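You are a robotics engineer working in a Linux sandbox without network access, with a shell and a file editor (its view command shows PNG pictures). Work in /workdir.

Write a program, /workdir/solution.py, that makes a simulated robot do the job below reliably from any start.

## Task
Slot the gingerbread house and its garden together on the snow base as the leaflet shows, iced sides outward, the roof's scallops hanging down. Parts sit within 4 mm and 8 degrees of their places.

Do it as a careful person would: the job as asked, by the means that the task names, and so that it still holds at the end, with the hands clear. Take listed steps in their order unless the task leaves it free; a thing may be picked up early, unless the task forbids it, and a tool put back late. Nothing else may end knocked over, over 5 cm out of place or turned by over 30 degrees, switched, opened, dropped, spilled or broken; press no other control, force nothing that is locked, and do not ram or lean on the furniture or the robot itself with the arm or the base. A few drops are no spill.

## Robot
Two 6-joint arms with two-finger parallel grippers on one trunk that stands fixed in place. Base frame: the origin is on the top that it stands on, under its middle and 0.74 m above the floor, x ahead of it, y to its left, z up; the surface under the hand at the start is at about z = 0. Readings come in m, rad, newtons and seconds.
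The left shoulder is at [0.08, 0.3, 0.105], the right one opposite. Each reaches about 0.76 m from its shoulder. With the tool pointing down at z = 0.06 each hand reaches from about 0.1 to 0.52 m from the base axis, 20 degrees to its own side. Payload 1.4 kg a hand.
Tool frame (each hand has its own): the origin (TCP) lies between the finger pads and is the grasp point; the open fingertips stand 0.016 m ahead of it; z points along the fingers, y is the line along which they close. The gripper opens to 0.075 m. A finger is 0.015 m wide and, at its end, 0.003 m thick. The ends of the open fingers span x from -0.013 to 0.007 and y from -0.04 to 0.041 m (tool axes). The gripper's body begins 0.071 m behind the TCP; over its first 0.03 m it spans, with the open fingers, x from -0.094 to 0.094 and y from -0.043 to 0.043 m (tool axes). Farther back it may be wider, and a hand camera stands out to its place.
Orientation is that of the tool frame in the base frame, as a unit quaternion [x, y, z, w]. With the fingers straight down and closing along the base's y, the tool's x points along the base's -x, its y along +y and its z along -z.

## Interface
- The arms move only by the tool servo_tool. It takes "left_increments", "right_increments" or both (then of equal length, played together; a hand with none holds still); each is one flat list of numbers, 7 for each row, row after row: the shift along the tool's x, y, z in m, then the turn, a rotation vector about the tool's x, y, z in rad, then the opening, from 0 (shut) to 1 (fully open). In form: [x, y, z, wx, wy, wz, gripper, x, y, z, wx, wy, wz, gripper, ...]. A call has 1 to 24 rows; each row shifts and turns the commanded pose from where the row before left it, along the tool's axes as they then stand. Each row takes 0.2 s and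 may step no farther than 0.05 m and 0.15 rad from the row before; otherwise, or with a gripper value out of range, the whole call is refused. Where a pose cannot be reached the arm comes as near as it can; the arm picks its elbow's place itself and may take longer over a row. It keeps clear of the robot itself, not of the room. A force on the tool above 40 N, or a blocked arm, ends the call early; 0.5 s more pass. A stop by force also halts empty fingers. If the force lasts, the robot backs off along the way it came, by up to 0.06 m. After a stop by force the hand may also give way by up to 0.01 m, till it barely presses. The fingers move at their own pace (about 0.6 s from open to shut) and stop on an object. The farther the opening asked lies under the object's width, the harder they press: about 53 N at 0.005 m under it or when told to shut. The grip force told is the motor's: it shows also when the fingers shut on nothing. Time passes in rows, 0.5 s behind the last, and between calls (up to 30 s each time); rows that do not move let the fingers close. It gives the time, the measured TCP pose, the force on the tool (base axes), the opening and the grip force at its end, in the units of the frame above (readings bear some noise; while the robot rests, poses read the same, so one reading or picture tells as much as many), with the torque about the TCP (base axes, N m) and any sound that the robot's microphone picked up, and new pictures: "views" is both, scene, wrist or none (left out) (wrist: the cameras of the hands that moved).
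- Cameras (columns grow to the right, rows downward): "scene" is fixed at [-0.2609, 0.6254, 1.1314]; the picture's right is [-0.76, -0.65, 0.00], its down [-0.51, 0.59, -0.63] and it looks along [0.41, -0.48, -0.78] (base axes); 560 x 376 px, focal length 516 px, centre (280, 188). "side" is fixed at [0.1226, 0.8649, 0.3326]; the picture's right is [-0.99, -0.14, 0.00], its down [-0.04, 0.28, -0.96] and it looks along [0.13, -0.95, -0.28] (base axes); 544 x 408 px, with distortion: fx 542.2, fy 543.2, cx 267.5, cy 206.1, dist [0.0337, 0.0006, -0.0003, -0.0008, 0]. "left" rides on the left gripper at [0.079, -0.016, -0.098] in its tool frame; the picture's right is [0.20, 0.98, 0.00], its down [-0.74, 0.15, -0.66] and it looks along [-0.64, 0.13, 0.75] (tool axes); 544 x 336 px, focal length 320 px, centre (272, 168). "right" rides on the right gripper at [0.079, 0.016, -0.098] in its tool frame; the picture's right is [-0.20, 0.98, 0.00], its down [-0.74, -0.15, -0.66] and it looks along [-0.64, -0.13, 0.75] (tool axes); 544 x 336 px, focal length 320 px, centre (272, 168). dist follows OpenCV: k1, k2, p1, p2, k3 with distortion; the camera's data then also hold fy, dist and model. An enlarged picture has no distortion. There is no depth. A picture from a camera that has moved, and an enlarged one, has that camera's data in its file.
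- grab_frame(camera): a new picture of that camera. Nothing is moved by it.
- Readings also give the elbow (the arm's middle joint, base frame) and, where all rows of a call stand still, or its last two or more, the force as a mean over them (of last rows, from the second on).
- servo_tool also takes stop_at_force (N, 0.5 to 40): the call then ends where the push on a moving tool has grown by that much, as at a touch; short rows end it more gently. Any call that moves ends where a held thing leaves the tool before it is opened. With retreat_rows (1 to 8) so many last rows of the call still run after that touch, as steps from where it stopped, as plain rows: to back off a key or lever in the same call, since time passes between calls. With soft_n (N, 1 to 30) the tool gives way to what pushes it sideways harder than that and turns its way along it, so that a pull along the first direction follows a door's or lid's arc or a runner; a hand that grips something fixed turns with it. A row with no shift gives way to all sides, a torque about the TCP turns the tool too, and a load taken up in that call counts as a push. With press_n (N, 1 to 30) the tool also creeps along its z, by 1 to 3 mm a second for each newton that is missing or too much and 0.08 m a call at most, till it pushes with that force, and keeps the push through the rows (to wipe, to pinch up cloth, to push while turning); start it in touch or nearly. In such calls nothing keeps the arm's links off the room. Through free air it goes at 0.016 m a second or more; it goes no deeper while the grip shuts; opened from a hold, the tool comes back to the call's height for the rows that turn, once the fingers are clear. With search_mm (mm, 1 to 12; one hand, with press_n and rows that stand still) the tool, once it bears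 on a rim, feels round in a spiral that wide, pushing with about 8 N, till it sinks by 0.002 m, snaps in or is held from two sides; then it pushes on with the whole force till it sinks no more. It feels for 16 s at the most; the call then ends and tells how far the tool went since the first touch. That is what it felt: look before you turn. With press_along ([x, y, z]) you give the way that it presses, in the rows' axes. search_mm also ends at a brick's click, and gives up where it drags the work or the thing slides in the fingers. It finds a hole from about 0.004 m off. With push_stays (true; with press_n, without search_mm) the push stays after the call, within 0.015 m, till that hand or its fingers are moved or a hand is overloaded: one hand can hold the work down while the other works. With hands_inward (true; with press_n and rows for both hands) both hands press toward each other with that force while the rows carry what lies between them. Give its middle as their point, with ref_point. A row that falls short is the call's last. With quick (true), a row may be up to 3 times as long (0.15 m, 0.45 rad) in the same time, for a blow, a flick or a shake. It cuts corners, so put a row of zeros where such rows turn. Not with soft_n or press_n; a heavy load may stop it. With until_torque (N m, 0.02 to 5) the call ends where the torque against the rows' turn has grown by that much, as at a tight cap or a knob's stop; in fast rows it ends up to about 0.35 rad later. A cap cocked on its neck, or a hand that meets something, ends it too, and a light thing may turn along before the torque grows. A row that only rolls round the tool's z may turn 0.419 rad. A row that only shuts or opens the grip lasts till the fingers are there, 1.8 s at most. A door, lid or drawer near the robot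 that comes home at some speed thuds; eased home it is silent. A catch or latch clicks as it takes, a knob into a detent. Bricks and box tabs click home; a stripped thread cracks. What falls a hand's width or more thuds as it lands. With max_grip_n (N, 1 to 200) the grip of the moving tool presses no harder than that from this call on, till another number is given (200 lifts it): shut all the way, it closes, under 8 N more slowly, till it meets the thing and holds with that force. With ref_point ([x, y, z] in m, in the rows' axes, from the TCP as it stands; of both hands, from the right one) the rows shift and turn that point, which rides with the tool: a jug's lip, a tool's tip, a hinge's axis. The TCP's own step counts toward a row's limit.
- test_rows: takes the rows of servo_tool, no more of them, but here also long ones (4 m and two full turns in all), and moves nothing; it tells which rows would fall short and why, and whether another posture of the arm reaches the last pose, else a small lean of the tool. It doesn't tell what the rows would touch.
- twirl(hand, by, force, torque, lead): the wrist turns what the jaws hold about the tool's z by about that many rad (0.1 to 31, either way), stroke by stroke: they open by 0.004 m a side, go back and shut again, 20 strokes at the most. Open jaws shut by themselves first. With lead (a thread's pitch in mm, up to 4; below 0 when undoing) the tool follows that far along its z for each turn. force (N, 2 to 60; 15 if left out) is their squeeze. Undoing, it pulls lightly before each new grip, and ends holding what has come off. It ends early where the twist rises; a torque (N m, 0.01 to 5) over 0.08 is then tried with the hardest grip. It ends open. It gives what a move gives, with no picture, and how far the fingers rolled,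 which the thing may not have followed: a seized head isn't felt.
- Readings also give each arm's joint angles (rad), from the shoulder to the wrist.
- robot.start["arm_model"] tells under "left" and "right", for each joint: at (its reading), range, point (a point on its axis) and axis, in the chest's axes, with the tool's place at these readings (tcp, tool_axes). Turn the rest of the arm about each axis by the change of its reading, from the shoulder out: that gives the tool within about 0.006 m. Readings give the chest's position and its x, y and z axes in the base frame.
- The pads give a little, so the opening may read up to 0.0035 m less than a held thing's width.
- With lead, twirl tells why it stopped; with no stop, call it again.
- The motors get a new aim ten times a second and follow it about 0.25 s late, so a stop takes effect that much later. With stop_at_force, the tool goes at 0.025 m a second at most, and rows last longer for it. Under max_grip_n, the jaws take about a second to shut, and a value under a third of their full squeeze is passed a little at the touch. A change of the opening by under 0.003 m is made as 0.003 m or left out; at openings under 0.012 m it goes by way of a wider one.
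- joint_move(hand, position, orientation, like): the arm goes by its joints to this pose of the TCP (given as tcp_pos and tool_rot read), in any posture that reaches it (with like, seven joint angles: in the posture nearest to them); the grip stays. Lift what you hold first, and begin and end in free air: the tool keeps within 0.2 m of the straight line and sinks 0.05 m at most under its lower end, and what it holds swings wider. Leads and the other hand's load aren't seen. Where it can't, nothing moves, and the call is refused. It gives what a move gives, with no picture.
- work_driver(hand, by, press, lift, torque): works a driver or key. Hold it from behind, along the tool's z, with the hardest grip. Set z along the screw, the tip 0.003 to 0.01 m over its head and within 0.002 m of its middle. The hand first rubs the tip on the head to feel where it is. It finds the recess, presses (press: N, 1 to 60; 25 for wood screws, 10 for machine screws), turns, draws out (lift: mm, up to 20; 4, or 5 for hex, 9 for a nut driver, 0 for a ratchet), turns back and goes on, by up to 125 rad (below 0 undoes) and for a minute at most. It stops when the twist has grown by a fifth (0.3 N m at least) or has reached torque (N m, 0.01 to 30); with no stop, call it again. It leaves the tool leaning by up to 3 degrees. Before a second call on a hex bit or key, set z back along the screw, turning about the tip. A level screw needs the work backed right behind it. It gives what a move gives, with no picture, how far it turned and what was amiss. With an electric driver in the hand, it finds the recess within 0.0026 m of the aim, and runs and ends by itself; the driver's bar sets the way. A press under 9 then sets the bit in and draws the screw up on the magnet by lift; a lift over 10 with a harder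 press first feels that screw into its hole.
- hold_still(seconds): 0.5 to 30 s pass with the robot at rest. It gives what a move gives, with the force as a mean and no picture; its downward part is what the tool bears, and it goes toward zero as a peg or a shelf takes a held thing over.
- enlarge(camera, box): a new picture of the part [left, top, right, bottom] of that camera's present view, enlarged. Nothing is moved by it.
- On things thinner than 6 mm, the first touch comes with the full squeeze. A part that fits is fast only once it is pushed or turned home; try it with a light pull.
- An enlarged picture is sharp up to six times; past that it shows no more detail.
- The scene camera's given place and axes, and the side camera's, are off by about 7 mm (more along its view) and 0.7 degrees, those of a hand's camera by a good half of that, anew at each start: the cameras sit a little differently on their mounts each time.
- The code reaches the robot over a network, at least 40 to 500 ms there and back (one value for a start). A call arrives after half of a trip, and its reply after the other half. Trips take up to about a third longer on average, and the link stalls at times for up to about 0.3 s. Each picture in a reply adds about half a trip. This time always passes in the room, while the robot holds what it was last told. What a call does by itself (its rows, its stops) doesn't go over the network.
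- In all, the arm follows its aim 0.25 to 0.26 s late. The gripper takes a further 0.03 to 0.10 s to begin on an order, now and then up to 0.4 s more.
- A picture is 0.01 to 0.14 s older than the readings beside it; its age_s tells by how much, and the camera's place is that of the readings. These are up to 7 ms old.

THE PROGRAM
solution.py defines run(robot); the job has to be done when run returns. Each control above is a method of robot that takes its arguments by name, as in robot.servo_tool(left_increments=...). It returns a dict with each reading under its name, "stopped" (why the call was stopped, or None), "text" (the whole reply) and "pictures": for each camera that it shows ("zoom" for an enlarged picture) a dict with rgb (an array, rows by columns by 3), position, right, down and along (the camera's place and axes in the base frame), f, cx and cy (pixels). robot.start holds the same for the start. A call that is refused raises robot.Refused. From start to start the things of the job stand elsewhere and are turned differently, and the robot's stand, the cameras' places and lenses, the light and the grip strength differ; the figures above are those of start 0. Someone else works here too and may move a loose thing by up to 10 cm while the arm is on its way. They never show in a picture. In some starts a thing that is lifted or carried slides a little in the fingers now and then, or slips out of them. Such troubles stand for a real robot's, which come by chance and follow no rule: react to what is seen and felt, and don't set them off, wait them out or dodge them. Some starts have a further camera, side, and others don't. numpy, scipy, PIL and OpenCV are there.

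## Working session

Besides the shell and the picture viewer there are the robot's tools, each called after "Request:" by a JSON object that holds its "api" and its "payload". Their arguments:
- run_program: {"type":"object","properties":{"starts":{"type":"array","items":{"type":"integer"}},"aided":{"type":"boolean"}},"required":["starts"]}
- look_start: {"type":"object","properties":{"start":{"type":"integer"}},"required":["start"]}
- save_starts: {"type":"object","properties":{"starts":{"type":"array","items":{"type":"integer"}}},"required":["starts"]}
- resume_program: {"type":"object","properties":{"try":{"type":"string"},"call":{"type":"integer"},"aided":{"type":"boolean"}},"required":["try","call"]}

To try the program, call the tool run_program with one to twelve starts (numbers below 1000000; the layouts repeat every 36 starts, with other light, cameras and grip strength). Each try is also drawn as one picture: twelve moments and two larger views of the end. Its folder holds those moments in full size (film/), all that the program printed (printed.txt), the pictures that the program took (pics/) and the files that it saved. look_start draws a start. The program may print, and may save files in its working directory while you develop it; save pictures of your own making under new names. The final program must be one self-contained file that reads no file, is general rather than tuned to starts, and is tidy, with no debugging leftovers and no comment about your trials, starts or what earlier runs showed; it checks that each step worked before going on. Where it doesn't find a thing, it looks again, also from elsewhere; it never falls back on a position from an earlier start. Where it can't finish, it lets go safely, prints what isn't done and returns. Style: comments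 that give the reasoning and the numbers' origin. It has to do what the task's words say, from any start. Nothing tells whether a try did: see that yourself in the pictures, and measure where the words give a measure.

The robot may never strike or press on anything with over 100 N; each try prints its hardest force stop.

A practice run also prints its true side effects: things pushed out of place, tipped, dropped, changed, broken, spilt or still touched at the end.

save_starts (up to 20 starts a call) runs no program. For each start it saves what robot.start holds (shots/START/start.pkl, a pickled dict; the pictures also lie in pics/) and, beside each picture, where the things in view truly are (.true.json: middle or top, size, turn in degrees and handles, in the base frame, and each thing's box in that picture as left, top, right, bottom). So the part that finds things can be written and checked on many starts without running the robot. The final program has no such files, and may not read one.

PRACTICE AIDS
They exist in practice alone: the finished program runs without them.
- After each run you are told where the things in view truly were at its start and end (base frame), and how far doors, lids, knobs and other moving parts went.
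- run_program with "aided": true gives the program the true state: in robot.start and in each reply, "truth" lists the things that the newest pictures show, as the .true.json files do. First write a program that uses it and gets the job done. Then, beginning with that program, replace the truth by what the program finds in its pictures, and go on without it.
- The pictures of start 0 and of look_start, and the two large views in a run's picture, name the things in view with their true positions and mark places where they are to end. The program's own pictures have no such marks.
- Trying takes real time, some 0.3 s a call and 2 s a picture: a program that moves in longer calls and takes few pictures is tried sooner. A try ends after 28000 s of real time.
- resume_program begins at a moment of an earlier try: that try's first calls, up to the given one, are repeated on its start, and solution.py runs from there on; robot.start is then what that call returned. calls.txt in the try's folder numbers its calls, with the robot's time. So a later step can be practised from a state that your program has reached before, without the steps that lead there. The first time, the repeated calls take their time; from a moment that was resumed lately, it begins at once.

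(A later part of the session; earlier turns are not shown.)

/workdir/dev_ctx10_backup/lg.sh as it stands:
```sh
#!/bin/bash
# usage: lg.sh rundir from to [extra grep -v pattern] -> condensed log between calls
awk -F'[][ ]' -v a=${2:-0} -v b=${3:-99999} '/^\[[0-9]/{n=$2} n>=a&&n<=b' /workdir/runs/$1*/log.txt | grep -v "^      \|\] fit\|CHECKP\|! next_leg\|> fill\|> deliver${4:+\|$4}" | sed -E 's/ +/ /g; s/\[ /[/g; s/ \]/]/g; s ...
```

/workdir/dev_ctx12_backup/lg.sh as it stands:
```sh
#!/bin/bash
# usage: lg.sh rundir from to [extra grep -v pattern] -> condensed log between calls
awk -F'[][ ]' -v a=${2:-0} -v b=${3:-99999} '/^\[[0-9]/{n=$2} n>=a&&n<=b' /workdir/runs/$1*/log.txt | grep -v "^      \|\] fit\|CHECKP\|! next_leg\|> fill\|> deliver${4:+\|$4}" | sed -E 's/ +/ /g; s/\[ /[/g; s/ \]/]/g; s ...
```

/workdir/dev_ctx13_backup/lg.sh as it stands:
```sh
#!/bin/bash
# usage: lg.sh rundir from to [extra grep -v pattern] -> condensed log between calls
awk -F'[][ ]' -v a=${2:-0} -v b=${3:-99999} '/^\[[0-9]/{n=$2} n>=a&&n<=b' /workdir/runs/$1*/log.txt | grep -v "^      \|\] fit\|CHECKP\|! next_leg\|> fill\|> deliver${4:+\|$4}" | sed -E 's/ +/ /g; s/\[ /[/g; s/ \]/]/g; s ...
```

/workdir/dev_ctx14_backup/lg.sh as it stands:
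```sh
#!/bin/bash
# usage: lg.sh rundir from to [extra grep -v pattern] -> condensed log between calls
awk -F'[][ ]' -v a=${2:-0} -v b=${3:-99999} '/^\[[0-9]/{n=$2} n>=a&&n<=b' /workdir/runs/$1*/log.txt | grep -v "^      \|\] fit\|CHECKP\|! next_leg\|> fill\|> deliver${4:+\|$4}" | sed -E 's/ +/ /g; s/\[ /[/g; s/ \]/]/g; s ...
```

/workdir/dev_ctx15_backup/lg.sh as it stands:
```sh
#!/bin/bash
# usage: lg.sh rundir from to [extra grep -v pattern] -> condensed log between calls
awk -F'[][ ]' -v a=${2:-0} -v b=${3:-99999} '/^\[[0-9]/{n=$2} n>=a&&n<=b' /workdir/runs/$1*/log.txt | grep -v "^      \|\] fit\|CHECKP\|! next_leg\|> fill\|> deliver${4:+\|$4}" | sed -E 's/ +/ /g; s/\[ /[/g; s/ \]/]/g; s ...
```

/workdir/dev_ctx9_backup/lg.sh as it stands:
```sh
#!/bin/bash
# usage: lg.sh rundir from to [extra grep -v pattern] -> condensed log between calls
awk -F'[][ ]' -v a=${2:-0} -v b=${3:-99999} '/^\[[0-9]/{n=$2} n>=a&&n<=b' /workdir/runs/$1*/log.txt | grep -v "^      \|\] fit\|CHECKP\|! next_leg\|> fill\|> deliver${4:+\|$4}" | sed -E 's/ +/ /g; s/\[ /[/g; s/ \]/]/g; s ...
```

Request:
{"api": "run_program", "payload": {"starts": [42,43,77,74,40,44]}}

```text
start 42: the program ran to its end; ended at 1680 s after 1099 calls; force stops 0; side effects: none; picture: runs/067_start42/film.png
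truly, at the start (base frame, m): gingerbread side wall middle [0.24, 0.25, 0.047], turned -90.0 degrees; gingerbread side wall middle [0.31, 0.25, 0.047], turned -90.0 degrees; gingerbread door gable middle [0.4, -0.2, 0.071], turned -90.0 degrees; gingerbread window gable middle [0.475, -0.2, 0.071], turned -90.0 degrees; gingerbread roof panel middle [0.39, 0.25, 0.045], turned -90.0 degrees; gingerbread roof panel middle [0.465, 0.25, 0.045], turned -90.0 degrees; gingerbread ridge strip middle [0.3, 0.392, 0.026], turned -90.0 degrees; gingerbread chimney middle [0.452, -0.31, 0.027], turned -139.0 degrees; gumdrop middle [0.201, -0.137, 0.011], turned 70.0 degrees; peppermint stick middle [0.385, -0.345, 0.042], turned -90.0 degrees; gingerbread fence middle [0.24, -0.155, 0.03], turned -90.0 degrees; gumdrop middle [0.28, -0.121, 0.02], turned 37.0 degrees; peppermint stick middle [0.455, -0.345, 0.042], turned -90.0 degrees; gingerbread fence middle [0.24, -0.245, 0.03], turned -90.0 degrees; gingerbread fir tree middle [0.32, -0.155, 0.05], turned -90.0 degrees; gingerbread man middle [0.32, -0.24, 0.047], turned -90.0 degrees
truly, at the end (base frame, m): gingerbread side wall middle [0.394, -0.019, 0.052], turned 0.0 degrees; gingerbread side wall middle [0.394, 0.071, 0.052], turned 180.0 degrees; gingerbread door gable middle [0.342, 0.026, 0.086], turned -90.0 degrees; gingerbread window gable middle [0.446, 0.026, 0.086], turned 90.0 degrees; gingerbread roof panel middle [0.394, 0.067, 0.106], turned 180.0 degrees; gingerbread roof panel middle [0.394, -0.015, 0.106], turned 0.0 degrees; gingerbread ridge strip middle [0.393, 0.026, 0.14], turned -90.0 degrees; gingerbread chimney middle [0.393, 0.027, 0.159], turned -90.0 degrees; gumdrop middle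 [0.363, 0.026, 0.152], turned 24.0 degrees; peppermint stick middle [0.302, 0.05, 0.047], turned -15.0 degrees; gingerbread fence middle [0.238, 0.085, 0.035], turned -90.0 degrees; gumdrop middle [0.424, 0.027, 0.152], turned 104.0 degrees; peppermint stick middle [0.302, -0.001, 0.047], turned 180.0 degrees; gingerbread fence middle [0.238, -0.035, 0.035], turned -90.0 degrees; gingerbread fir tree middle [0.289, 0.096, 0.055], turned -90.0 degrees; gingerbread man middle [0.287, -0.047, 0.052], turned -90.0 degrees
The house and its garden stand.

start 43: the program ran to its end; ended at 2013 s after 1270 calls; force stops 0; side effects: none; picture: runs/067_start43/film.png
truly, at the start (base frame, m): gingerbread side wall middle [0.24, 0.25, 0.047], turned -90.0 degrees; gingerbread side wall middle [0.31, 0.25, 0.047], turned -90.0 degrees; gingerbread door gable middle [0.4, -0.2, 0.071], turned -90.0 degrees; gingerbread window gable middle [0.475, -0.2, 0.071], turned -90.0 degrees; gingerbread roof panel middle [0.39, 0.25, 0.045], turned -90.0 degrees; gingerbread roof panel middle [0.465, 0.25, 0.045], turned -90.0 degrees; gingerbread ridge strip middle [0.3, 0.392, 0.026], turned -90.0 degrees; gingerbread chimney middle [0.178, -0.19, 0.01], turned 81.0 degrees; gumdrop middle [0.359, -0.208, 0.02], turned 23.0 degrees; peppermint stick middle [0.385, -0.345, 0.042], turned -90.0 degrees; gingerbread fence middle [0.24, -0.155, 0.03], turned -90.0 degrees; gumdrop middle [0.276, -0.183, 0.02], turned -109.0 degrees; peppermint stick middle [0.455, -0.345, 0.042], turned -90.0 degrees; gingerbread fence middle [0.24, -0.245, 0.03], turned -90.0 degrees; gingerbread fir tree middle [0.32, -0.155, 0.05], turned -90.0 degrees; gingerbread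 man middle [0.32, -0.24, 0.047], turned -90.0 degrees
truly, at the end (base frame, m): gingerbread side wall middle [0.394, -0.019, 0.052], turned 0.0 degrees; gingerbread side wall middle [0.394, 0.071, 0.052], turned -180.0 degrees; gingerbread door gable middle [0.342, 0.026, 0.086], turned -90.0 degrees; gingerbread window gable middle [0.446, 0.026, 0.086], turned 90.0 degrees; gingerbread roof panel middle [0.394, 0.067, 0.106], turned -180.0 degrees; gingerbread roof panel middle [0.394, -0.015, 0.106], turned 0.0 degrees; gingerbread ridge strip middle [0.394, 0.026, 0.14], turned -89.0 degrees; gingerbread chimney middle [0.395, 0.026, 0.159], turned 91.0 degrees; gumdrop middle [0.425, 0.026, 0.152], turned 130.0 degrees; peppermint stick middle [0.302, -0.001, 0.047], turned -161.0 degrees; gingerbread fence middle [0.238, 0.085, 0.035], turned -90.0 degrees; gumdrop middle [0.363, 0.025, 0.152], turned 31.0 degrees; peppermint stick middle [0.302, 0.051, 0.047], turned -30.0 degrees; gingerbread fence middle [0.237, -0.036, 0.035], turned -90.0 degrees; gingerbread fir tree middle [0.288, 0.096, 0.055], turned -90.0 degrees; gingerbread man middle [0.287, -0.047, 0.052], turned -90.0 degrees
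The house and its garden stand.

start 77: the program ran to its end; ended at 2364 s after 1341 calls; force stops 0; side effects: none; picture: runs/067_start77/film.png
truly, at the start (base frame, m): gingerbread side wall middle [0.24, 0.25, 0.047], turned -90.0 degrees; gingerbread side wall middle [0.31, 0.25, 0.047], turned -90.0 degrees; gingerbread door gable middle [0.4, -0.2, 0.071], turned -90.0 degrees; gingerbread window gable middle [0.475, -0.2, 0.071], turned -90.0 degrees; gingerbread roof panel middle [0.39, 0.25, 0.045], turned -90.0 degrees; gingerbread roof panel middle [0.465, 0.25, 0.045], turned -90.0 degrees; gingerbread ridge strip middle [0.3, 0.392, 0.026], turned -90.0 degrees; gingerbread chimney middle [0.47, -0.305, 0.027], turned -108.0 degrees; gumdrop middle [0.344, -0.333, 0.02], turned 160.0 degrees; peppermint stick middle [0.385, -0.345, 0.042], turned -90.0 degrees; gingerbread fence middle [0.24, -0.155, 0.03], turned -90.0 degrees; gumdrop middle [0.293, -0.24, 0.02], turned -97.0 degrees; peppermint stick middle [0.455, -0.345, 0.042], turned -90.0 degrees; gingerbread fence middle [0.24, -0.245, 0.03], turned -90.0 degrees; gingerbread fir tree middle [0.32, -0.155, 0.05], turned -90.0 degrees; gingerbread man middle [0.32, -0.24, 0.047], turned -90.0 degrees
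truly, at the end (base frame, m): gingerbread side wall middle [0.394, -0.02, 0.052], turned 0.0 degrees; gingerbread side wall middle [0.395, 0.071, 0.052], turned 180.0 degrees; gingerbread door gable middle [0.342, 0.026, 0.086], turned -90.0 degrees; gingerbread window gable middle [0.446, 0.026, 0.086], turned 90.0 degrees; gingerbread roof panel middle [0.396, 0.067, 0.106], turned 180.0 degrees; gingerbread roof panel middle [0.393, -0.015, 0.106], turned 0.0 degrees; gingerbread ridge strip middle [0.395, 0.027, 0.14], turned -90.0 degrees; gingerbread chimney middle [0.395, 0.027, 0.159], turned -180.0 degrees; gumdrop middle [0.425, 0.027, 0.152], turned 135.0 degrees; peppermint stick middle [0.302, -0.001, 0.047], turned -150.0 degrees; gingerbread fence middle [0.238, 0.085, 0.035], turned -90.0 degrees; gumdrop middle [0.364, 0.027, 0.152], turned -126.0 degrees; peppermint stick middle [0.302, 0.051, 0.047], turned -29.0 degrees; gingerbread fence middle [0.238, -0.036, 0.035], turned -90.0 degrees; gingerbread fir tree middle [0.288, 0.097, 0.055], turned -90.0 degrees; gingerbread man middle [0.288, -0.048, 0.052], turned -90.0 degrees
The house and its garden stand.

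start 74: the program ran to its end; ended at 1875 s after 1068 calls; force stops 0; side effects: none; picture: runs/067_start74/film.png
truly, at the start (base frame, m): gingerbread side wall middle [0.19, 0.15, 0.047], turned -90.0 degrees; gingerbread side wall middle [0.26, 0.15, 0.047], turned -90.0 degrees; gingerbread door gable middle [0.35, -0.3, 0.071], turned -90.0 degrees; gingerbread window gable middle [0.428, -0.292, 0.071], turned -90.0 degrees; gingerbread roof panel middle [0.34, 0.15, 0.045], turned -90.0 degrees; gingerbread roof panel middle [0.415, 0.15, 0.045], turned -90.0 degrees; gingerbread ridge strip middle [0.25, 0.292, 0.026], turned -90.0 degrees; gingerbread chimney middle [0.285, -0.472, 0.027], turned -79.0 degrees; gumdrop middle [0.238, -0.348, 0.02], turned -142.0 degrees; peppermint stick middle [0.335, -0.445, 0.042], turned -90.0 degrees; gingerbread fence middle [0.19, -0.255, 0.03], turned -90.0 degrees; gumdrop middle [0.302, -0.287, 0.02], turned -14.0 degrees; peppermint stick middle [0.405, -0.445, 0.042], turned -90.0 degrees; gingerbread fence middle [0.19, -0.345, 0.03], turned -90.0 degrees; gingerbread fir tree middle [0.27, -0.255, 0.05], turned -90.0 degrees; gingerbread man middle [0.27, -0.34, 0.047], turned -90.0 degrees
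truly, at the end (base frame, m): gingerbread side wall middle [0.345, -0.029, 0.052], turned -180.0 degrees; gingerbread side wall middle [0.344, -0.119, 0.052], turned 0.0 degrees; gingerbread door gable middle [0.292, -0.074, 0.086], turned -90.0 degrees; gingerbread window gable middle [0.396, -0.074, 0.086], turned 90.0 degrees; gingerbread roof panel middle [0.345, -0.033, 0.106], turned 180.0 degrees; gingerbread roof panel middle [0.344, -0.115, 0.106], turned 0.0 degrees; gingerbread ridge strip middle [0.344, -0.075, 0.14], turned -90.0 degrees; gingerbread chimney middle [0.344, -0.074, 0.159], turned -90.0 degrees; gumdrop middle [0.314, -0.075, 0.152], turned -95.0 degrees; peppermint stick middle [0.252, -0.049, 0.047], turned 0.0 degrees; gingerbread fence middle [0.188, -0.015, 0.035], turned -90.0 degrees; gumdrop middle [0.375, -0.075, 0.152], turned 34.0 degrees; peppermint stick middle [0.252, -0.102, 0.047], turned -165.0 degrees; gingerbread fence middle [0.188, -0.135, 0.035], turned -90.0 degrees; gingerbread fir tree middle [0.238, -0.003, 0.055], turned -90.0 degrees; gingerbread man middle [0.238, -0.147, 0.052], turned -90.0 degrees
The house and its garden stand.

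start 40: the program ran to its end; ended at 2476 s after 1526 calls; force stops 0; side effects: none; picture: runs/067_start40/film.png
truly, at the start (base frame, m): gingerbread side wall middle [0.24, 0.25, 0.047], turned -90.0 degrees; gingerbread side wall middle [0.31, 0.25, 0.047], turned -90.0 degrees; gingerbread door gable middle [0.4, -0.2, 0.071], turned -90.0 degrees; gingerbread window gable middle [0.475, -0.2, 0.071], turned -90.0 degrees; gingerbread roof panel middle [0.39, 0.25, 0.045], turned -90.0 degrees; gingerbread roof panel middle [0.465, 0.25, 0.045], turned -90.0 degrees; gingerbread ridge strip middle [0.3, 0.392, 0.026], turned -90.0 degrees; gingerbread chimney middle [0.276, -0.197, 0.027], turned 73.0 degrees; gumdrop middle [0.372, -0.219, 0.02], turned -154.0 degrees; peppermint stick middle [0.385, -0.345, 0.042], turned -90.0 degrees; gingerbread fence middle [0.24, -0.155, 0.03], turned -90.0 degrees; gumdrop middle [0.291, -0.29, 0.02], turned -116.0 degrees; peppermint stick middle [0.455, -0.345, 0.042], turned -90.0 degrees; gingerbread fence middle [0.24, -0.245, 0.03], turned -90.0 degrees; gingerbread fir tree middle [0.32, -0.155, 0.05], turned -90.0 degrees; gingerbread man middle [0.32, -0.24, 0.047], turned -90.0 degrees
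truly, at the end (base frame, m): gingerbread side wall middle [0.395, -0.019, 0.052], turned 0.0 degrees; gingerbread side wall middle [0.395, 0.071, 0.052], turned -180.0 degrees; gingerbread door gable middle [0.342, 0.026, 0.086], turned -90.0 degrees; gingerbread window gable middle [0.446, 0.026, 0.086], turned 90.0 degrees; gingerbread roof panel middle [0.394, 0.067, 0.106], turned -180.0 degrees; gingerbread roof panel middle [0.395, -0.015, 0.106], turned 0.0 degrees; gingerbread ridge strip middle [0.394, 0.027, 0.14], turned -90.0 degrees; gingerbread chimney middle [0.394, 0.026, 0.159], turned 88.0 degrees; gumdrop middle [0.425, 0.032, 0.154], turned -24.0 degrees; peppermint stick middle [0.303, 0.05, 0.047], turned -15.0 degrees; gingerbread fence middle [0.271, -0.177, 0.013], turned -93.0 degrees; gumdrop middle [0.363, 0.027, 0.152], turned 172.0 degrees; peppermint stick middle [0.303, -0.001, 0.047], turned 162.0 degrees; gingerbread fence middle [0.238, 0.085, 0.035], turned -90.0 degrees; gingerbread fir tree middle [0.288, 0.097, 0.055], turned -90.0 degrees; gingerbread man middle [0.288, -0.047, 0.052], turned -90.0 degrees
back gumdrop: the gumdrop is not where it should be
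back gumdrop: the hand is held up
back gumdrop: the gumdrop is not where it should be
back gumdrop: the gumdrop is not where it should be
back gumdrop: the gumdrop is not where it should be
left fence: the part could not be put anywhere
left fence: the hand is held up
left fence: the fence is not where it should be
right fence: no part was found that a hand can take there
back gumdrop: out of reach
right fence: no part was found that a hand can take there
right fence: no part was found that a hand can take there
right fence: no part was found that a hand can take there
Not done: right fence

start 44: the program ran to its end; ended at 2140 s after 1187 calls; force stops 0; side effects: none; picture: runs/067_start44/film.png
truly, at the start (base frame, m): gingerbread side wall middle [0.24, 0.25, 0.047], turned -90.0 degrees; gingerbread side wall middle [0.31, 0.25, 0.047], turned -90.0 degrees; gingerbread door gable middle [0.4, -0.2, 0.071], turned -90.0 degrees; gingerbread window gable middle [0.475, -0.2, 0.071], turned -90.0 degrees; gingerbread roof panel middle [0.39, 0.25, 0.045], turned -90.0 degrees; gingerbread roof panel middle [0.465, 0.25, 0.045], turned -90.0 degrees; gingerbread ridge strip middle [0.3, 0.392, 0.026], turned -90.0 degrees; gingerbread chimney middle [0.352, -0.333, 0.027], turned -174.0 degrees; gumdrop middle [0.27, -0.346, 0.02], turned 71.0 degrees; peppermint stick middle [0.385, -0.345, 0.042], turned -90.0 degrees; gingerbread fence middle [0.24, -0.155, 0.03], turned -90.0 degrees; gumdrop middle [0.213, -0.317, 0.02], turned -94.0 degrees; peppermint stick middle [0.455, -0.345, 0.042], turned -90.0 degrees; gingerbread fence middle [0.24, -0.245, 0.03], turned -90.0 degrees; gingerbread fir tree middle [0.32, -0.155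, 0.05], turned -90.0 degrees; gingerbread man middle [0.32, -0.24, 0.047], turned -90.0 degrees
truly, at the end (base frame, m): gingerbread side wall middle [0.394, -0.019, 0.052], turned 0.0 degrees; gingerbread side wall middle [0.395, 0.071, 0.052], turned 180.0 degrees; gingerbread door gable middle [0.342, 0.026, 0.086], turned -90.0 degrees; gingerbread window gable middle [0.446, 0.026, 0.086], turned 90.0 degrees; gingerbread roof panel middle [0.394, 0.067, 0.106], turned 180.0 degrees; gingerbread roof panel middle [0.394, -0.015, 0.106], turned 0.0 degrees; gingerbread ridge strip middle [0.394, 0.026, 0.14], turned -90.0 degrees; gingerbread chimney middle [0.394, 0.026, 0.159], turned 179.0 degrees; gumdrop middle [0.364, 0.026, 0.152], turned -74.0 degrees; peppermint stick middle [0.303, 0.051, 0.047], turned -15.0 degrees; gingerbread fence middle [0.238, -0.035, 0.035], turned -90.0 degrees; gumdrop middle [0.425, 0.026, 0.152], turned -44.0 degrees; peppermint stick middle [0.302, -0.001, 0.047], turned 165.0 degrees; gingerbread fence middle [0.238, 0.086, 0.035], turned -90.0 degrees; gingerbread fir tree middle [0.288, 0.097, 0.055], turned -90.0 degrees; gingerbread man middle [0.288, -0.047, 0.052], turned -90.0 degrees
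left fence: the part could not be put anywhere
The house and its garden stand.
```

```bash
cd /workdir/dev; grep -n "=====\|PRINT\|REGAIN\|SEATJUMP" ../runs/067_start40/log.txt | sed -E 's/ +/ /g' | cut -c1-120; echo; grep -n "=====\|PRINT" ../runs/067_start44/log.txt | tail -8; grep -c REGAIN ../runs/067*/log.txt
```

```text
12:[43 59] ===== left wall
67:[111 219] ===== right wall
102:[160 297] ===== window gable
213:[295 518] ===== door gable
283:[366 621] ===== left roof
363:[472 823] ===== right roof
409:[528 930] ===== ridge
459:[577 993] ===== back gumdrop
477:[615 1051] PRINT back gumdrop: the gumdrop is not where it should be
493:[637 1097] PRINT back gumdrop: the hand is held up
499:[647 1127] PRINT back gumdrop: the gumdrop is not where it should be
513:[674 1187] PRINT back gumdrop: the gumdrop is not where it should be
527:[699 1241] PRINT back gumdrop: the gumdrop is not where it should be
529:[699 1241] ===== front gumdrop
577:[761 1350] ===== chimney
618:[814 1427] ===== left stick
655:[867 1502] ===== right stick
692:[919 1587] ===== tree
730:[975 1716] ===== man
768:[1035 1821] ===== left fence
783:[1061 1851] SEATJUMP 169 [ 4.1 -0.8 -4.8 11.3 34.2 2.1] share 0.66
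792:[1076 1871] SEATJUMP 171 [ 2.5 -0.5 -2.6 9.9 23.2 3.2] share 0.51
801:[1095 1909] SEATJUMP 173 [ 5.3 -1.2 -0.9 17.1 17.8 -3.5] share 0.60
805:[1104 1921] SEATJUMP 174 [ 5. -1.3 -2.3 22. 37.6 -5.2] share 0.50
817:[1127 1955] SEATJUMP 177 [ 5.5 -1.5 -1.6 19.3 31.9 -2.3] share 0.54
838:[1151 1990] PRINT left fence: the part could not be put anywhere
847:[1161 2003] PRINT left fence: the hand is held up
864:[1188 2031] PRINT left fence: the fence is not where it should be
909:[1245 2139] ===== right fence
912:[1245 2144] PRINT right fence: no part was found that a hand can take there
935:[1265 2181] ===== back gumdrop
1023:[1395 2386] PRINT back gumdrop: out of reach
1079:[1471 2525] ===== right fence
1082:[1471 2532] PRINT right fence: no part was found that a hand can take there
1107:[1487 2562] ===== right fence
1110:[1487 2568] PRINT right fence: no part was found that a hand can take there
1135:[1505 2604] ===== right fence
1138:[1505 2610] PRINT right fence: no part was found that a hand can take there
1161:[1526 2654] PRINT Not done: right fence

563:[728 1453] ===== left stick
600:[781 1537] ===== right stick
638:[839 1635] ===== tree
675:[898 1759] ===== man
713:[952 1858] ===== left fence
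782:[1058 2121] PRINT left fence: the part could not be put anywhere
817:[1110 2199] ===== right fence
877:[1187 2342] PRINT The house and its garden stand.
../runs/067_start40/log.txt:0
../runs/067_start42/log.txt:0
../runs/067_start43/log.txt:3
../runs/067_start44/log.txt:1
../runs/067_start74/log.txt:1
../runs/067_start77/log.txt:2
```

```bash
cd /workdir/dev; ./lg.sh 067_start40 1035 1200; echo; ./lg.sh 067_start44 952 1110
```

```text
1035 polish 166 man 0.60 x1 [288.1 -48.3 16.3] [-0.3 -1.2 0.3]
1035 > confirm (10) man [288.1 -48.3 16.3] [-0.3 -1.2 0.3] 
1035 > inspect (13) right tcp [337. -60.3 130.3] [-170.2 -24.3 97.6] open 20.8 F0.0 
1035 ===== left fence
1035 > next_leg (0) left fence left [240. -155. 12.] [0. 0. 0.] -> left fence [238. 85. 17.] [0. 0. 0.] grasp [0. 1.8 30.8] [180. 15. 90.] w7
1045 > likeness (0) fence [240. -155. 12.] [0. 0. 0.] 0.15
1047 settle (2) [0.6 -0.5 0.7 3.4 2.7 3.8] (0.002, 3)
1047 > approach (12) left tcp [240.5 -144.9 76.1] [179.9 15.2 90.2] open 20.9 F0.0 
1055 settle (6) [0.3 0.3 -0.3 1. 0.4 0.4] (0.0012,)
1056 > pinch (1) left tcp [239.2 -152. 38.7] [179.8 14.3 90.1] open 6.8 F5.6 5.60
1056 > take (9) left tcp [239.2 -152. 38.7] [179.8 14.3 90.1] open 6.8 F5.6 
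1057 SLIDEMISS 5.6 left fence [-1.8 5.8 -2.]
1057 > lift (1) left tcp [238.1 -151. 56.3] [-179.9 13.7 90.2] open 6.8 F5.7 
1061 SEATJUMP 169 [4.1 -0.8 -4.8 11.3 34.2 2.1] share 0.66
1061 > look (2) l tips [-2.6 7.6 24.8 -2.3 7.6 27.1] rot [2.2 0.6 -0.3] F5.7 f[0.2 -0.5 -0.5] 0.66
1061 > bring (4) l tips [-2.6 7.6 24.8 -2.3 7.6 27.1] rot [2.2 0.6 -0.3] F5.7 f[0.2 -0.5 -0.5] 
1065 settle (3) [-3.7 0.7 -2.1 -3.6 -10.4 -2.8] (0.002, 3)
1068 > look (2) l tips [-1.1 2.8 12.4 -0.9 2.8 12.8] rot [0.5 0.2 -0.2] F5.8 f[0. 1.4 0.2] 0.47
1076 SEATJUMP 171 [2.5 -0.5 -2.6 9.9 23.2 3.2] share 0.51
1076 > look (2) l tips [-1. 2.8 14.3 -0.8 2.8 15.3] rot [1. 0.6 -0.2] F6.1 f[-0.4 1.3 -0.2] 0.51
1087 > dip (1) l tips [-0.8 0.4 12.3 -0.9 0.4 13.] rot [0.7 0.7 0.1] F6.0 f[-2.9 6.1 1.9] 
1089 > look (2) l tips [-0.7 0.7 12.2 -0.8 0.7 13.4] rot [1.1 0.7 0.1] F6.0 f[-2.9 6.1 1.9] 0.55
1092 settle (2) [1.1 -0.4 0.4 2.2 2.5 -1.2] (0.002, 3)
1095 SEATJUMP 173 [5.3 -1.2 -0.9 17.1 17.8 -3.5] share 0.60
1095 > look (2) l tips [-1.4 4.8 15.5 -1.2 4.8 16.4] rot [0.9 0.9 -0.1] F5.4 f[0.1 0.1 0.1] 0.60
1104 SEATJUMP 174 [5. -1.3 -2.3 22. 37.6 -5.2] share 0.50
1104 > look (2) l tips [-1.5 5.1 16.6 -1.3 5.1 18.4] rot [1.7 1.8 -0.1] F6.2 f[-0.2 -0.4 0.] 0.50
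1111 > dip (1) l tips [0.3 -2.3 14. 0.4 -2.4 14.4] rot [0.4 1.7 -0.1] F6.9 f[-2.4 2.3 2.8] 
1113 > look (2) l tips [0.3 -2.3 14. 0.4 -2.4 14.4] rot [0.4 1.7 -0.1] F6.9 f[-2.4 2.3 2.8] 0.17
1115 settle (1) [-0.5 0.7 -0.7 0. -2.5 -1.3] (0.002, 3)
1118 > look (2) l tips [-0.9 0.5 14.5 -0.9 0.5 14.7] rot [0.2 0.1 -0.1] F6.0 f[-0.6 0.3 0.7] 0.30
1127 SEATJUMP 177 [5.5 -1.5 -1.6 19.3 31.9 -2.3] share 0.54
1127 > look (2) l tips [-1.8 5.8 13.2 -1.6 5.8 15.1] rot [1.8 0.9 -0.2] F6.0 f[1.7 -4.3 0.6] 0.54
1130 > dip (1) l tips [0.3 -1. 11.6 0.3 -1. 12.2] rot [0.6 0.6 -0.] F5.7 f[-0.6 1.4 2.6] 
1132 > look (2) l tips [0.3 -1. 11.6 0.3 -1. 12.2] rot [0.6 0.6 -0.] F5.7 f[-0.6 1.4 2.6] 0.15
1134 settle (1) [-1.4 0.4 -1.1 -1.5 -3.4 1.6] (0.002, 3)
1137 > look (2) l tips [-0.2 0.9 13.9 -0.3 0.9 14.2] rot [0.2 0.1 0.1] F6.0 f[-0.2 0.5 -0.6] 0.33
1144 > look (2) l tips [0.1 -1.1 14.5 0. -1.1 14.3] rot [-0.2 0.1 0.] F6.3 f[-0.2 1.7 -0.6] 0.15
1145 > dip (1) l tips [-0.5 -0.4 11.6 -0.5 -0.4 11.7] rot [0.1 0.2 -0.] F6.1 f[-0.1 1.2 3.7] 
1147 > look (2) l tips [-1.2 1.2 11.2 -1.1 1.2 11.] rot [-0.2 0.5 -0.1] F6.1 f[-0.1 1.2 3.7] 0.41
1148 > insert (87) l tips [-1.9 1.7 20.9 -1.9 1.7 20.9] rot [0. 0.4 -0.1] F5.6 f[0.2 0.6 -3.5] False
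1149 ! deliver Stopped ['the part could not be put anywhere'] 
1151 PRINT left fence: the part could not be put anywhere
1151 > next_leg (0) left fence left [236.5 -151.3 23.1] [0.5 0.5 0.1] -> left fence [238. 85. 17.] [0. 0. 0.] grasp [0. 1.8 30.8] [180. 15. 90.] w7
1157 > likeness (0) fence [236.5 -151.3 23.1] [0.5 0.5 0.1] 0.02
1158 settle (1) [-0.7 0.5 -1.5 -1.7 -4.8 -0.2] (0.002, 3)
1158 > approach (7) left tcp [236.6 -141.1 84.9] [-179.4 14.2 90.2] open 20.8 F0.1 
1159 SLIDEMISS 14.5 left None [1.3 -0.9 12.]
1159 ! take Stopped ['the hand is held up'] 
1161 PRINT left fence: the hand is held up
1161 > next_leg (0) left fence right [236.5 -151.3 23.1] [0.5 0.5 0.1] -> left fence [238. 85. 17.] [0. 0. 0.] grasp [-0. -1.8 30.8] [-180. 15. -90.] 
1170 > likeness (0) fence [236.5 -151.3 23.1] [0.5 0.5 0.1] -0.19
1170 settle (0) [-0.7 0.3 -0.7 1.1 -4.1 -9.2] (0.002, 3)
1170 > approach (9) right tcp [237.4 -162.9 85.4] [179.3 15.3 -90.6] open 20.7 F0.1 
1174 settle (2) [-0.2 0.6 -0.1 -1.7 -1.2 1.2] (0.0012,)
1175 > pinch (1) right tcp [235.4 -154.6 52.] [179. 15. -90.] open 7.4 F0.0 0.00
1177 > pinch (1) right tcp [235.5 -154.5 52.1] [179. 15.1 -90.1] open 6.9 F0.0 0.00
1179 > pinch (1) right tcp [235.5 -154.5 52.] [179. 15.1 -90.2] open 5.8 F0.0 0.00
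1181 > pinch (1) right tcp [235.5 -154.5 52.] [179. 15.1 -90.2] open 7.2 F0.1 0.10
1183 > pinch (1) right tcp [235.5 -154.5 52.] [179. 15.1 -90.2] open 6.2 F0.1 0.10
1185 > pinch (1) right tcp [235.5 -154.5 52.] [179. 15.1 -90.2] open 6.3 F0.0 0.00
1186 ! take Lost ['fence'] 
1188 PRINT left fence: the fence is not where it should be
1196 WARN Gimbal lock detected. Setting third angle to zero since it is not possible to uniquely determine all angles. 1699
1196 > spot (0) fence 0.71 [287.6 -181.2 12.9] [-6.2 -90. 0.]

952 polish 144 man 0.57 x1 [287.9 -47.6 16.5] [0.3 -0.7 -0.]
952 > confirm (9) man [287.9 -47.6 16.5] [0.3 -0.7 -0.] 
952 > inspect (12) right tcp [314.3 -40.4 158.2] [-180. -11.2 -13.6] open 20.9 F0.0 
952 ===== left fence
952 > next_leg (0) left fence right [240. -245. 12.] [0. 0. 0.] -> left fence [238. 85. 17.] [0. 0. 0.] grasp [-0. -1.8 30.8] [-180. 15. -90.] w7
961 settle (2) [-0.3 -0.5 -1.2 3.7 1.6 -0.1] (0.002, 3)
961 > approach (9) right tcp [238.7 -255.9 74.3] [-178.9 15.5 -89.6] open 20.9 F0.1 
965 settle (2) [0.9 0.3 -0.2 -1.9 0.8 3.7] (0.0012,)
966 > pinch (1) right tcp [239.2 -247.1 44.1] [-178.7 15.5 -89.8] open 6.7 F6.2 6.20
966 > take (5) right tcp [239.2 -247.1 44.1] [-178.7 15.5 -89.8] open 6.7 F6.2 
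967 > lift (1) right tcp [239.4 -247.8 66.6] [-178.8 15.2 -89.9] open 6.7 F5.9 
972 SEATJUMP 147 [2.6 0.4 -4.7 -4.3 -28.1 -6.9] share 0.69
972 > look (2) r tips [0.7 -0.8 28.1 0.1 -0.8 29.8] rot [1.6 -0.5 0.6] F5.7 f[-0.7 -0.9 -0.2] 0.69
972 > bring (5) r tips [0.7 -0.8 28.1 0.1 -0.8 29.8] rot [1.6 -0.5 0.6] F5.7 f[-0.7 -0.9 -0.2] 
975 settle (2) [-0.9 -1.1 -0.3 4.3 -1.9 -1.7] (0.002, 3)
978 SEATJUMP 148 [3.3 1.1 -2.1 -16.3 74.1 -0.8] share 0.74
978 > look (2) r tips [-2.3 -6.5 20.3 -2.6 -6.7 15.8] rot [-4.3 1.3 0.2] F5.9 f[-0.6 -0.5 0.] 0.74
984 SEATJUMP 149 [-2.8 -0.7 0.1 11.1 -86.1 -5.1] share 0.68
984 > look (2) r tips [1.7 6.4 17.2 1.7 6.4 19.6] rot [2.4 -0. 0.] F5.4 f[-0.2 0.4 0.8] 0.68
989 > dip (1) r tips [0. 0.4 14.6 0.1 0.4 15.4] rot [0.7 0.4 -0.1] F5.5 f[-1.8 -6.3 5.2] 
991 SEATJUMP 150 [3.3 0.9 -1. -13.5 54.6 5.9] share 0.67
991 > look (2) r tips [-1.4 -4.4 16.7 -1.2 -4.5 14.2] rot [-2.4 1.2 -0.2] F5.5 f[-1.8 -6.3 5.2] 0.67
992 SLIDEMISS 4.4 right fence [2.7 4.7 1.4]
995 settle (3) [-1.3 -1.4 -1.5 5.3 -3.2 -0.4] (0.002, 3)
998 > look (2) r tips [-1.5 -1.3 14.8 -1.6 -1.3 14.7] rot [-0. 0.4 0.1] F6.0 f[-1.4 -0.7 -0.6] 0.71
1010 > look (2) r tips [-1. 3.2 14. -1.2 3.2 15.3] rot [1.2 0.4 0.2] F5.9 f[0.1 0.7 -1.4] 0.67
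1021 > dip (1) r tips [-0.9 0.8 12.7 -0.9 0.8 13.2] rot [0.6 0.3 0.] F5.9 f[-3.2 -3.4 3.8] 
1023 > look (2) r tips [-0.9 0.9 12.7 -0.9 0.9 13.4] rot [0.7 0.3 0.] F5.9 f[-3.2 -3.4 3.8] 0.70
1026 settle (2) [0.2 0.9 0.7 -6.5 3.1 0.1] (0.002, 3)
1029 SEATJUMP 154 [-2.2 -0.7 -0.4 15. -81.2 -0.2] share 0.67
1029 > look (2) r tips [2.8 6. 15.8 2.9 5.7 21.2] rot [5.1 -1.4 -0.2] F5.7 f[1.2 1.6 1.1] 0.67
1040 > look (2) r tips [0.7 1.6 15.6 0.7 1.5 20.1] rot [4.3 -0.9 -0.] F6.3 f[-0.8 -2.2 -0.5] 0.68
1041 > dip (1) r tips [1.1 2.3 12. 1. 2.2 16.3] rot [4.1 -0.9 0.] F5.6 f[-0.5 -2.7 5.5] 
1043 > look (2) r tips [1.2 2.6 13.6 1.1 2.5 16.9] rot [3.2 -0.9 0.] F5.6 f[-0.5 -2.7 5.5] 0.75
1045 settle (1) [1.5 1.2 0.3 -6.5 4.5 0.3] (0.002, 3)
1048 > look (2) r tips [1. 1.3 17.9 1. 1.3 18.] rot [0.1 -0.3 -0.] F6.2 f[0.1 -0.7 0.2] 0.70
1051 > look (2) r tips [0.8 1.3 17.9 0.8 1.3 18.] rot [0.1 -0.2 -0.] F4.9 f[-0.6 0.4 -0.6] 0.70
1052 > dip (1) r tips [0.8 0.3 15.9 0.8 0.3 15.4] rot [-0.4 -0.1 -0.1] F6.4 f[-2.3 -4.9 4.8] 
1054 > look (2) r tips [0.8 0.5 15.8 0.8 0.5 15.5] rot [-0.3 -0.1 -0.1] F6.4 f[-2.3 -4.9 4.8] 0.49
1055 > insert (83) r tips [0.1 -1. 24.5 0.2 -1. 23.9] rot [-0.6 -0. -0.1] F6.0 f[0. -1.3 -2.4] False
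1056 ! deliver Stopped ['the part could not be put anywhere'] 
1058 PRINT left fence: the part could not be put anywhere
1058 > next_leg (0) left fence left [237.1 82.1 29.1] [-1.1 -0.1 -0.4] -> left fence [238. 85. 17.] [0. 0. 0.] grasp [-0. -0. 31.] [180. 0. 90.] w7
1069 settle (2) [0.3 -0.4 -0.2 0.3 1.2 -0.7] (0.002, 3)
1069 > approach (11) left tcp [237.8 90.2 90.7] [179.8 1.1 90.1] open 21.2 F0.1 
1076 settle (5) [-0. -0.1 0.7 -1.5 -1.5 1.7] (0.0012,)
1077 > pinch (1) left tcp [238. 90.1 61.1] [-178.7 1. 90.1] open 7.0 F3.1 3.10
1079 > pinch (1) left tcp [238.1 90.1 61.1] [-178.8 1. 90.1] open 6.7 F5.2 5.20
1079 > take (10) left tcp [238.1 90.1 61.1] [-178.8 1. 90.1] open 6.7 F5.2 
1080 > lift (1) left tcp [238.2 90.7 83.6] [-178.6 0.9 89.9] open 6.7 F4.7 
1088 SEATJUMP 162 [-2.3 0. 6.3 0. -132.4 -0.5] share 0.55
1088 > look (3) l tips [-0.2 -5. 21.7 -0.4 -5.5 13.9] rot [-7.5 0.2 0.2] F6.1 f[1.5 -0.3 -0.5] 0.55
1088 > bring (8) l tips [-0.2 -5. 21.7 -0.4 -5.5 13.9] rot [-7.5 0.2 0.2] F6.1 f[1.5 -0.3 -0.5] 
1090 settle (1) [-1.1 0.2 -1.2 -1.5 -4.3 0.2] (0.002, 3)
1094 > look (3) l tips [0.1 0.7 15.8 -0.1 0.7 14.6] rot [-1.2 0.1 0.1] F5.0 f[-0.2 -0.3 0.2] 0.67
1100 > look (3) l tips [1. -1.3 15.1 0.9 -1.3 13.4] rot [-1.6 -0.1 0.1] F5.5 f[0.1 -1. 0.2] 0.63
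1102 > dip (1) l tips [-0.6 1.2 3.9 -0.7 1.2 4.2] rot [0.3 1.2 0.1] F5.2 f[-0.6 1.1 0.9] 
1105 > look (3) l tips [-0.6 1.5 4. -0.7 1.5 4.5] rot [0.5 1.2 0.2] F5.2 f[-0.6 1.1 0.9] 0.71
1105 > insert (17) l tips [-0.6 1.5 4. -0.7 1.5 4.5] rot [0.5 1.2 0.2] F5.2 f[-0.6 1.1 0.9] True
1110 > inspect (3) left tcp [239.6 83. 89.7] [-178.8 -9.7 90.2] open 20.9 F0.0 
1110 ===== right fence
1110 > next_leg (0) right fence right [240. -155. 12.] [0. 0. 0.] -> right fence [238. -35. 17.] [0. 0. 0.] grasp [-0. -0. 31.] [-180. 0. -90.] w7
```

```bash
cd /workdir/dev; grep -A3 "fit 1\(6[7-9]\|7[0-4]\) " ../runs/067_start40/log.txt | grep -v "^--\|> \|SEATJ" | sed -E 's/ +/ /g' | cut -c1-200 | head -30; python3 - <<'E'
import cv2,numpy as np
ims=[cv2.imread('/workdir/runs/%s/f%03d.jpg'%k) for k in [('067_start40',169),('067_start40',173),('067_start44',147),('067_start44',148)]]
cv2.imwrite('/tmp/a.png',np.vstack([i[:,:1088] for i in ims]))
E
```

```text
[1045 1836] fit 167 0.5s x2 share 0.22 | left f320 0.90 d[ 1.2 0.4 0.3 -1.2 3.3 -0.9]
 fence 0.20 at [ 240. -155. 12.] [0. 0. 0.] sd [ 0.6 0.5 0.3 4.9 19.8 8.4]
[1047 1837] settle (2) [ 0.6 -0.5 0.7 3.4 2.7 3.8] (0.002, 3)
[1049 1839] fit 168 0.4s x2 share 0.37 | left f320 0.91 d[ 0.1 0.5 -0.7 -1.5 0.6 -0.3]
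 fence 0.37 at [ 240.3 -155.3 12. ] [-0. -0.4 0.1] sd [ 0.6 0.5 0.3 4.9 17.8 6.8]
[1055 1843] settle (6) [ 0.3 0.3 -0.3 1. 0.4 0.4] (0.0012,)
[1061 1851] fit 169 0.4s x2W share 0.66 | left f320 0.96 d[-0.2 -0.3 -0.2 -0.2 -1. 1.3] | right f320 0.00 d[ 0. 0. 0. -0. 0. 0.]
 fence 0.66 at [ 237.4 -147.5 38.1] [ 2.2 0.6 -0.3] sd [ 0.3 2.1 1.1 15.5 7.8 12. ] seat d[ 4.1 -0.8 -4.8 11.3 34.2 2.1]
[1068 1858] fit 170 0.3s x2 share 0.47 | left f320 0.94 d[-0.1 -0.6 -0.1 0.5 0. 1.1] | right f320 0.00 d[0. 0. 0. 0. 0. 0.]
 fence 0.47 at [ 238.6 -152.3 24.7] [ 0.5 0.3 -0.2] sd [0.2 0.9 0.5 9.2 3.9 3.9] seat d[ 0.1 -0.2 -0. 1.3 -2.6 -0.9]
[1076 1871] fit 171 0.4s x2W share 0.51 | left f320 0.96 d[-0.2 -0.6 -0.1 0.6 0. 0.4] | right f320 0.00 d[ 0. 0. 0. 0. -0. -0.]
 fence 0.51 at [ 238.6 -152.4 26.9] [ 1. 0.6 -0.3] sd [ 0.2 2.2 1.1 15.8 8.9 11.3] seat d[ 2.5 -0.5 -2.6 9.9 23.2 3.2]
[1089 1901] fit 172 0.4s x2 share 0.55 | left f320 0.97 d[-0.5 -0.7 -0.7 1.6 -1.6 1.5] | right f320 0.00 d[ 0. 0. 0. 0. -0. 0.]
 fence 0.55 at [ 238.5 -154.7 25.6] [ 1. 0.8 -0. ] sd [0.1 0.8 0.5 8.1 3.8 3.7] seat d[ 0. 0.1 -0.1 -0. 8. 0.3]
[1092 1906] settle (2) [ 1.1 -0.4 0.4 2.2 2.5 -1.2] (0.002, 3)
[1095 1909] fit 173 0.4s x2W share 0.60 | left f320 0.97 d[-0.2 -0.3 -0.1 0.6 -0.6 0.9] | right f320 0.00 d[ 0. 0. 0. -0. 0. 0.]
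 fence 0.60 at [ 238.5 -150.4 28.1] [ 0.8 0.9 -0.2] sd [ 0.3 2. 2.5 50.6 9.8 7.3] seat d[ 5.3 -1.2 -0.9 17.1 17.8 -3.5]
[1104 1921] fit 174 0.3s x2W share 0.50 | left f320 0.97 d[-0.1 -0.3 -0.1 -0.1 0. -0.2] | right f320 0.00 d[ 0. 0. 0. -0. -0. 0.]
 fence 0.50 at [ 238.4 -149.9 29.6] [ 1.7 1.8 -0.1] sd [ 0.2 1.9 1.8 37.2 9.5 6.4] seat d[ 5. -1.3 -2.3 22. 37.6 -5.2]
```

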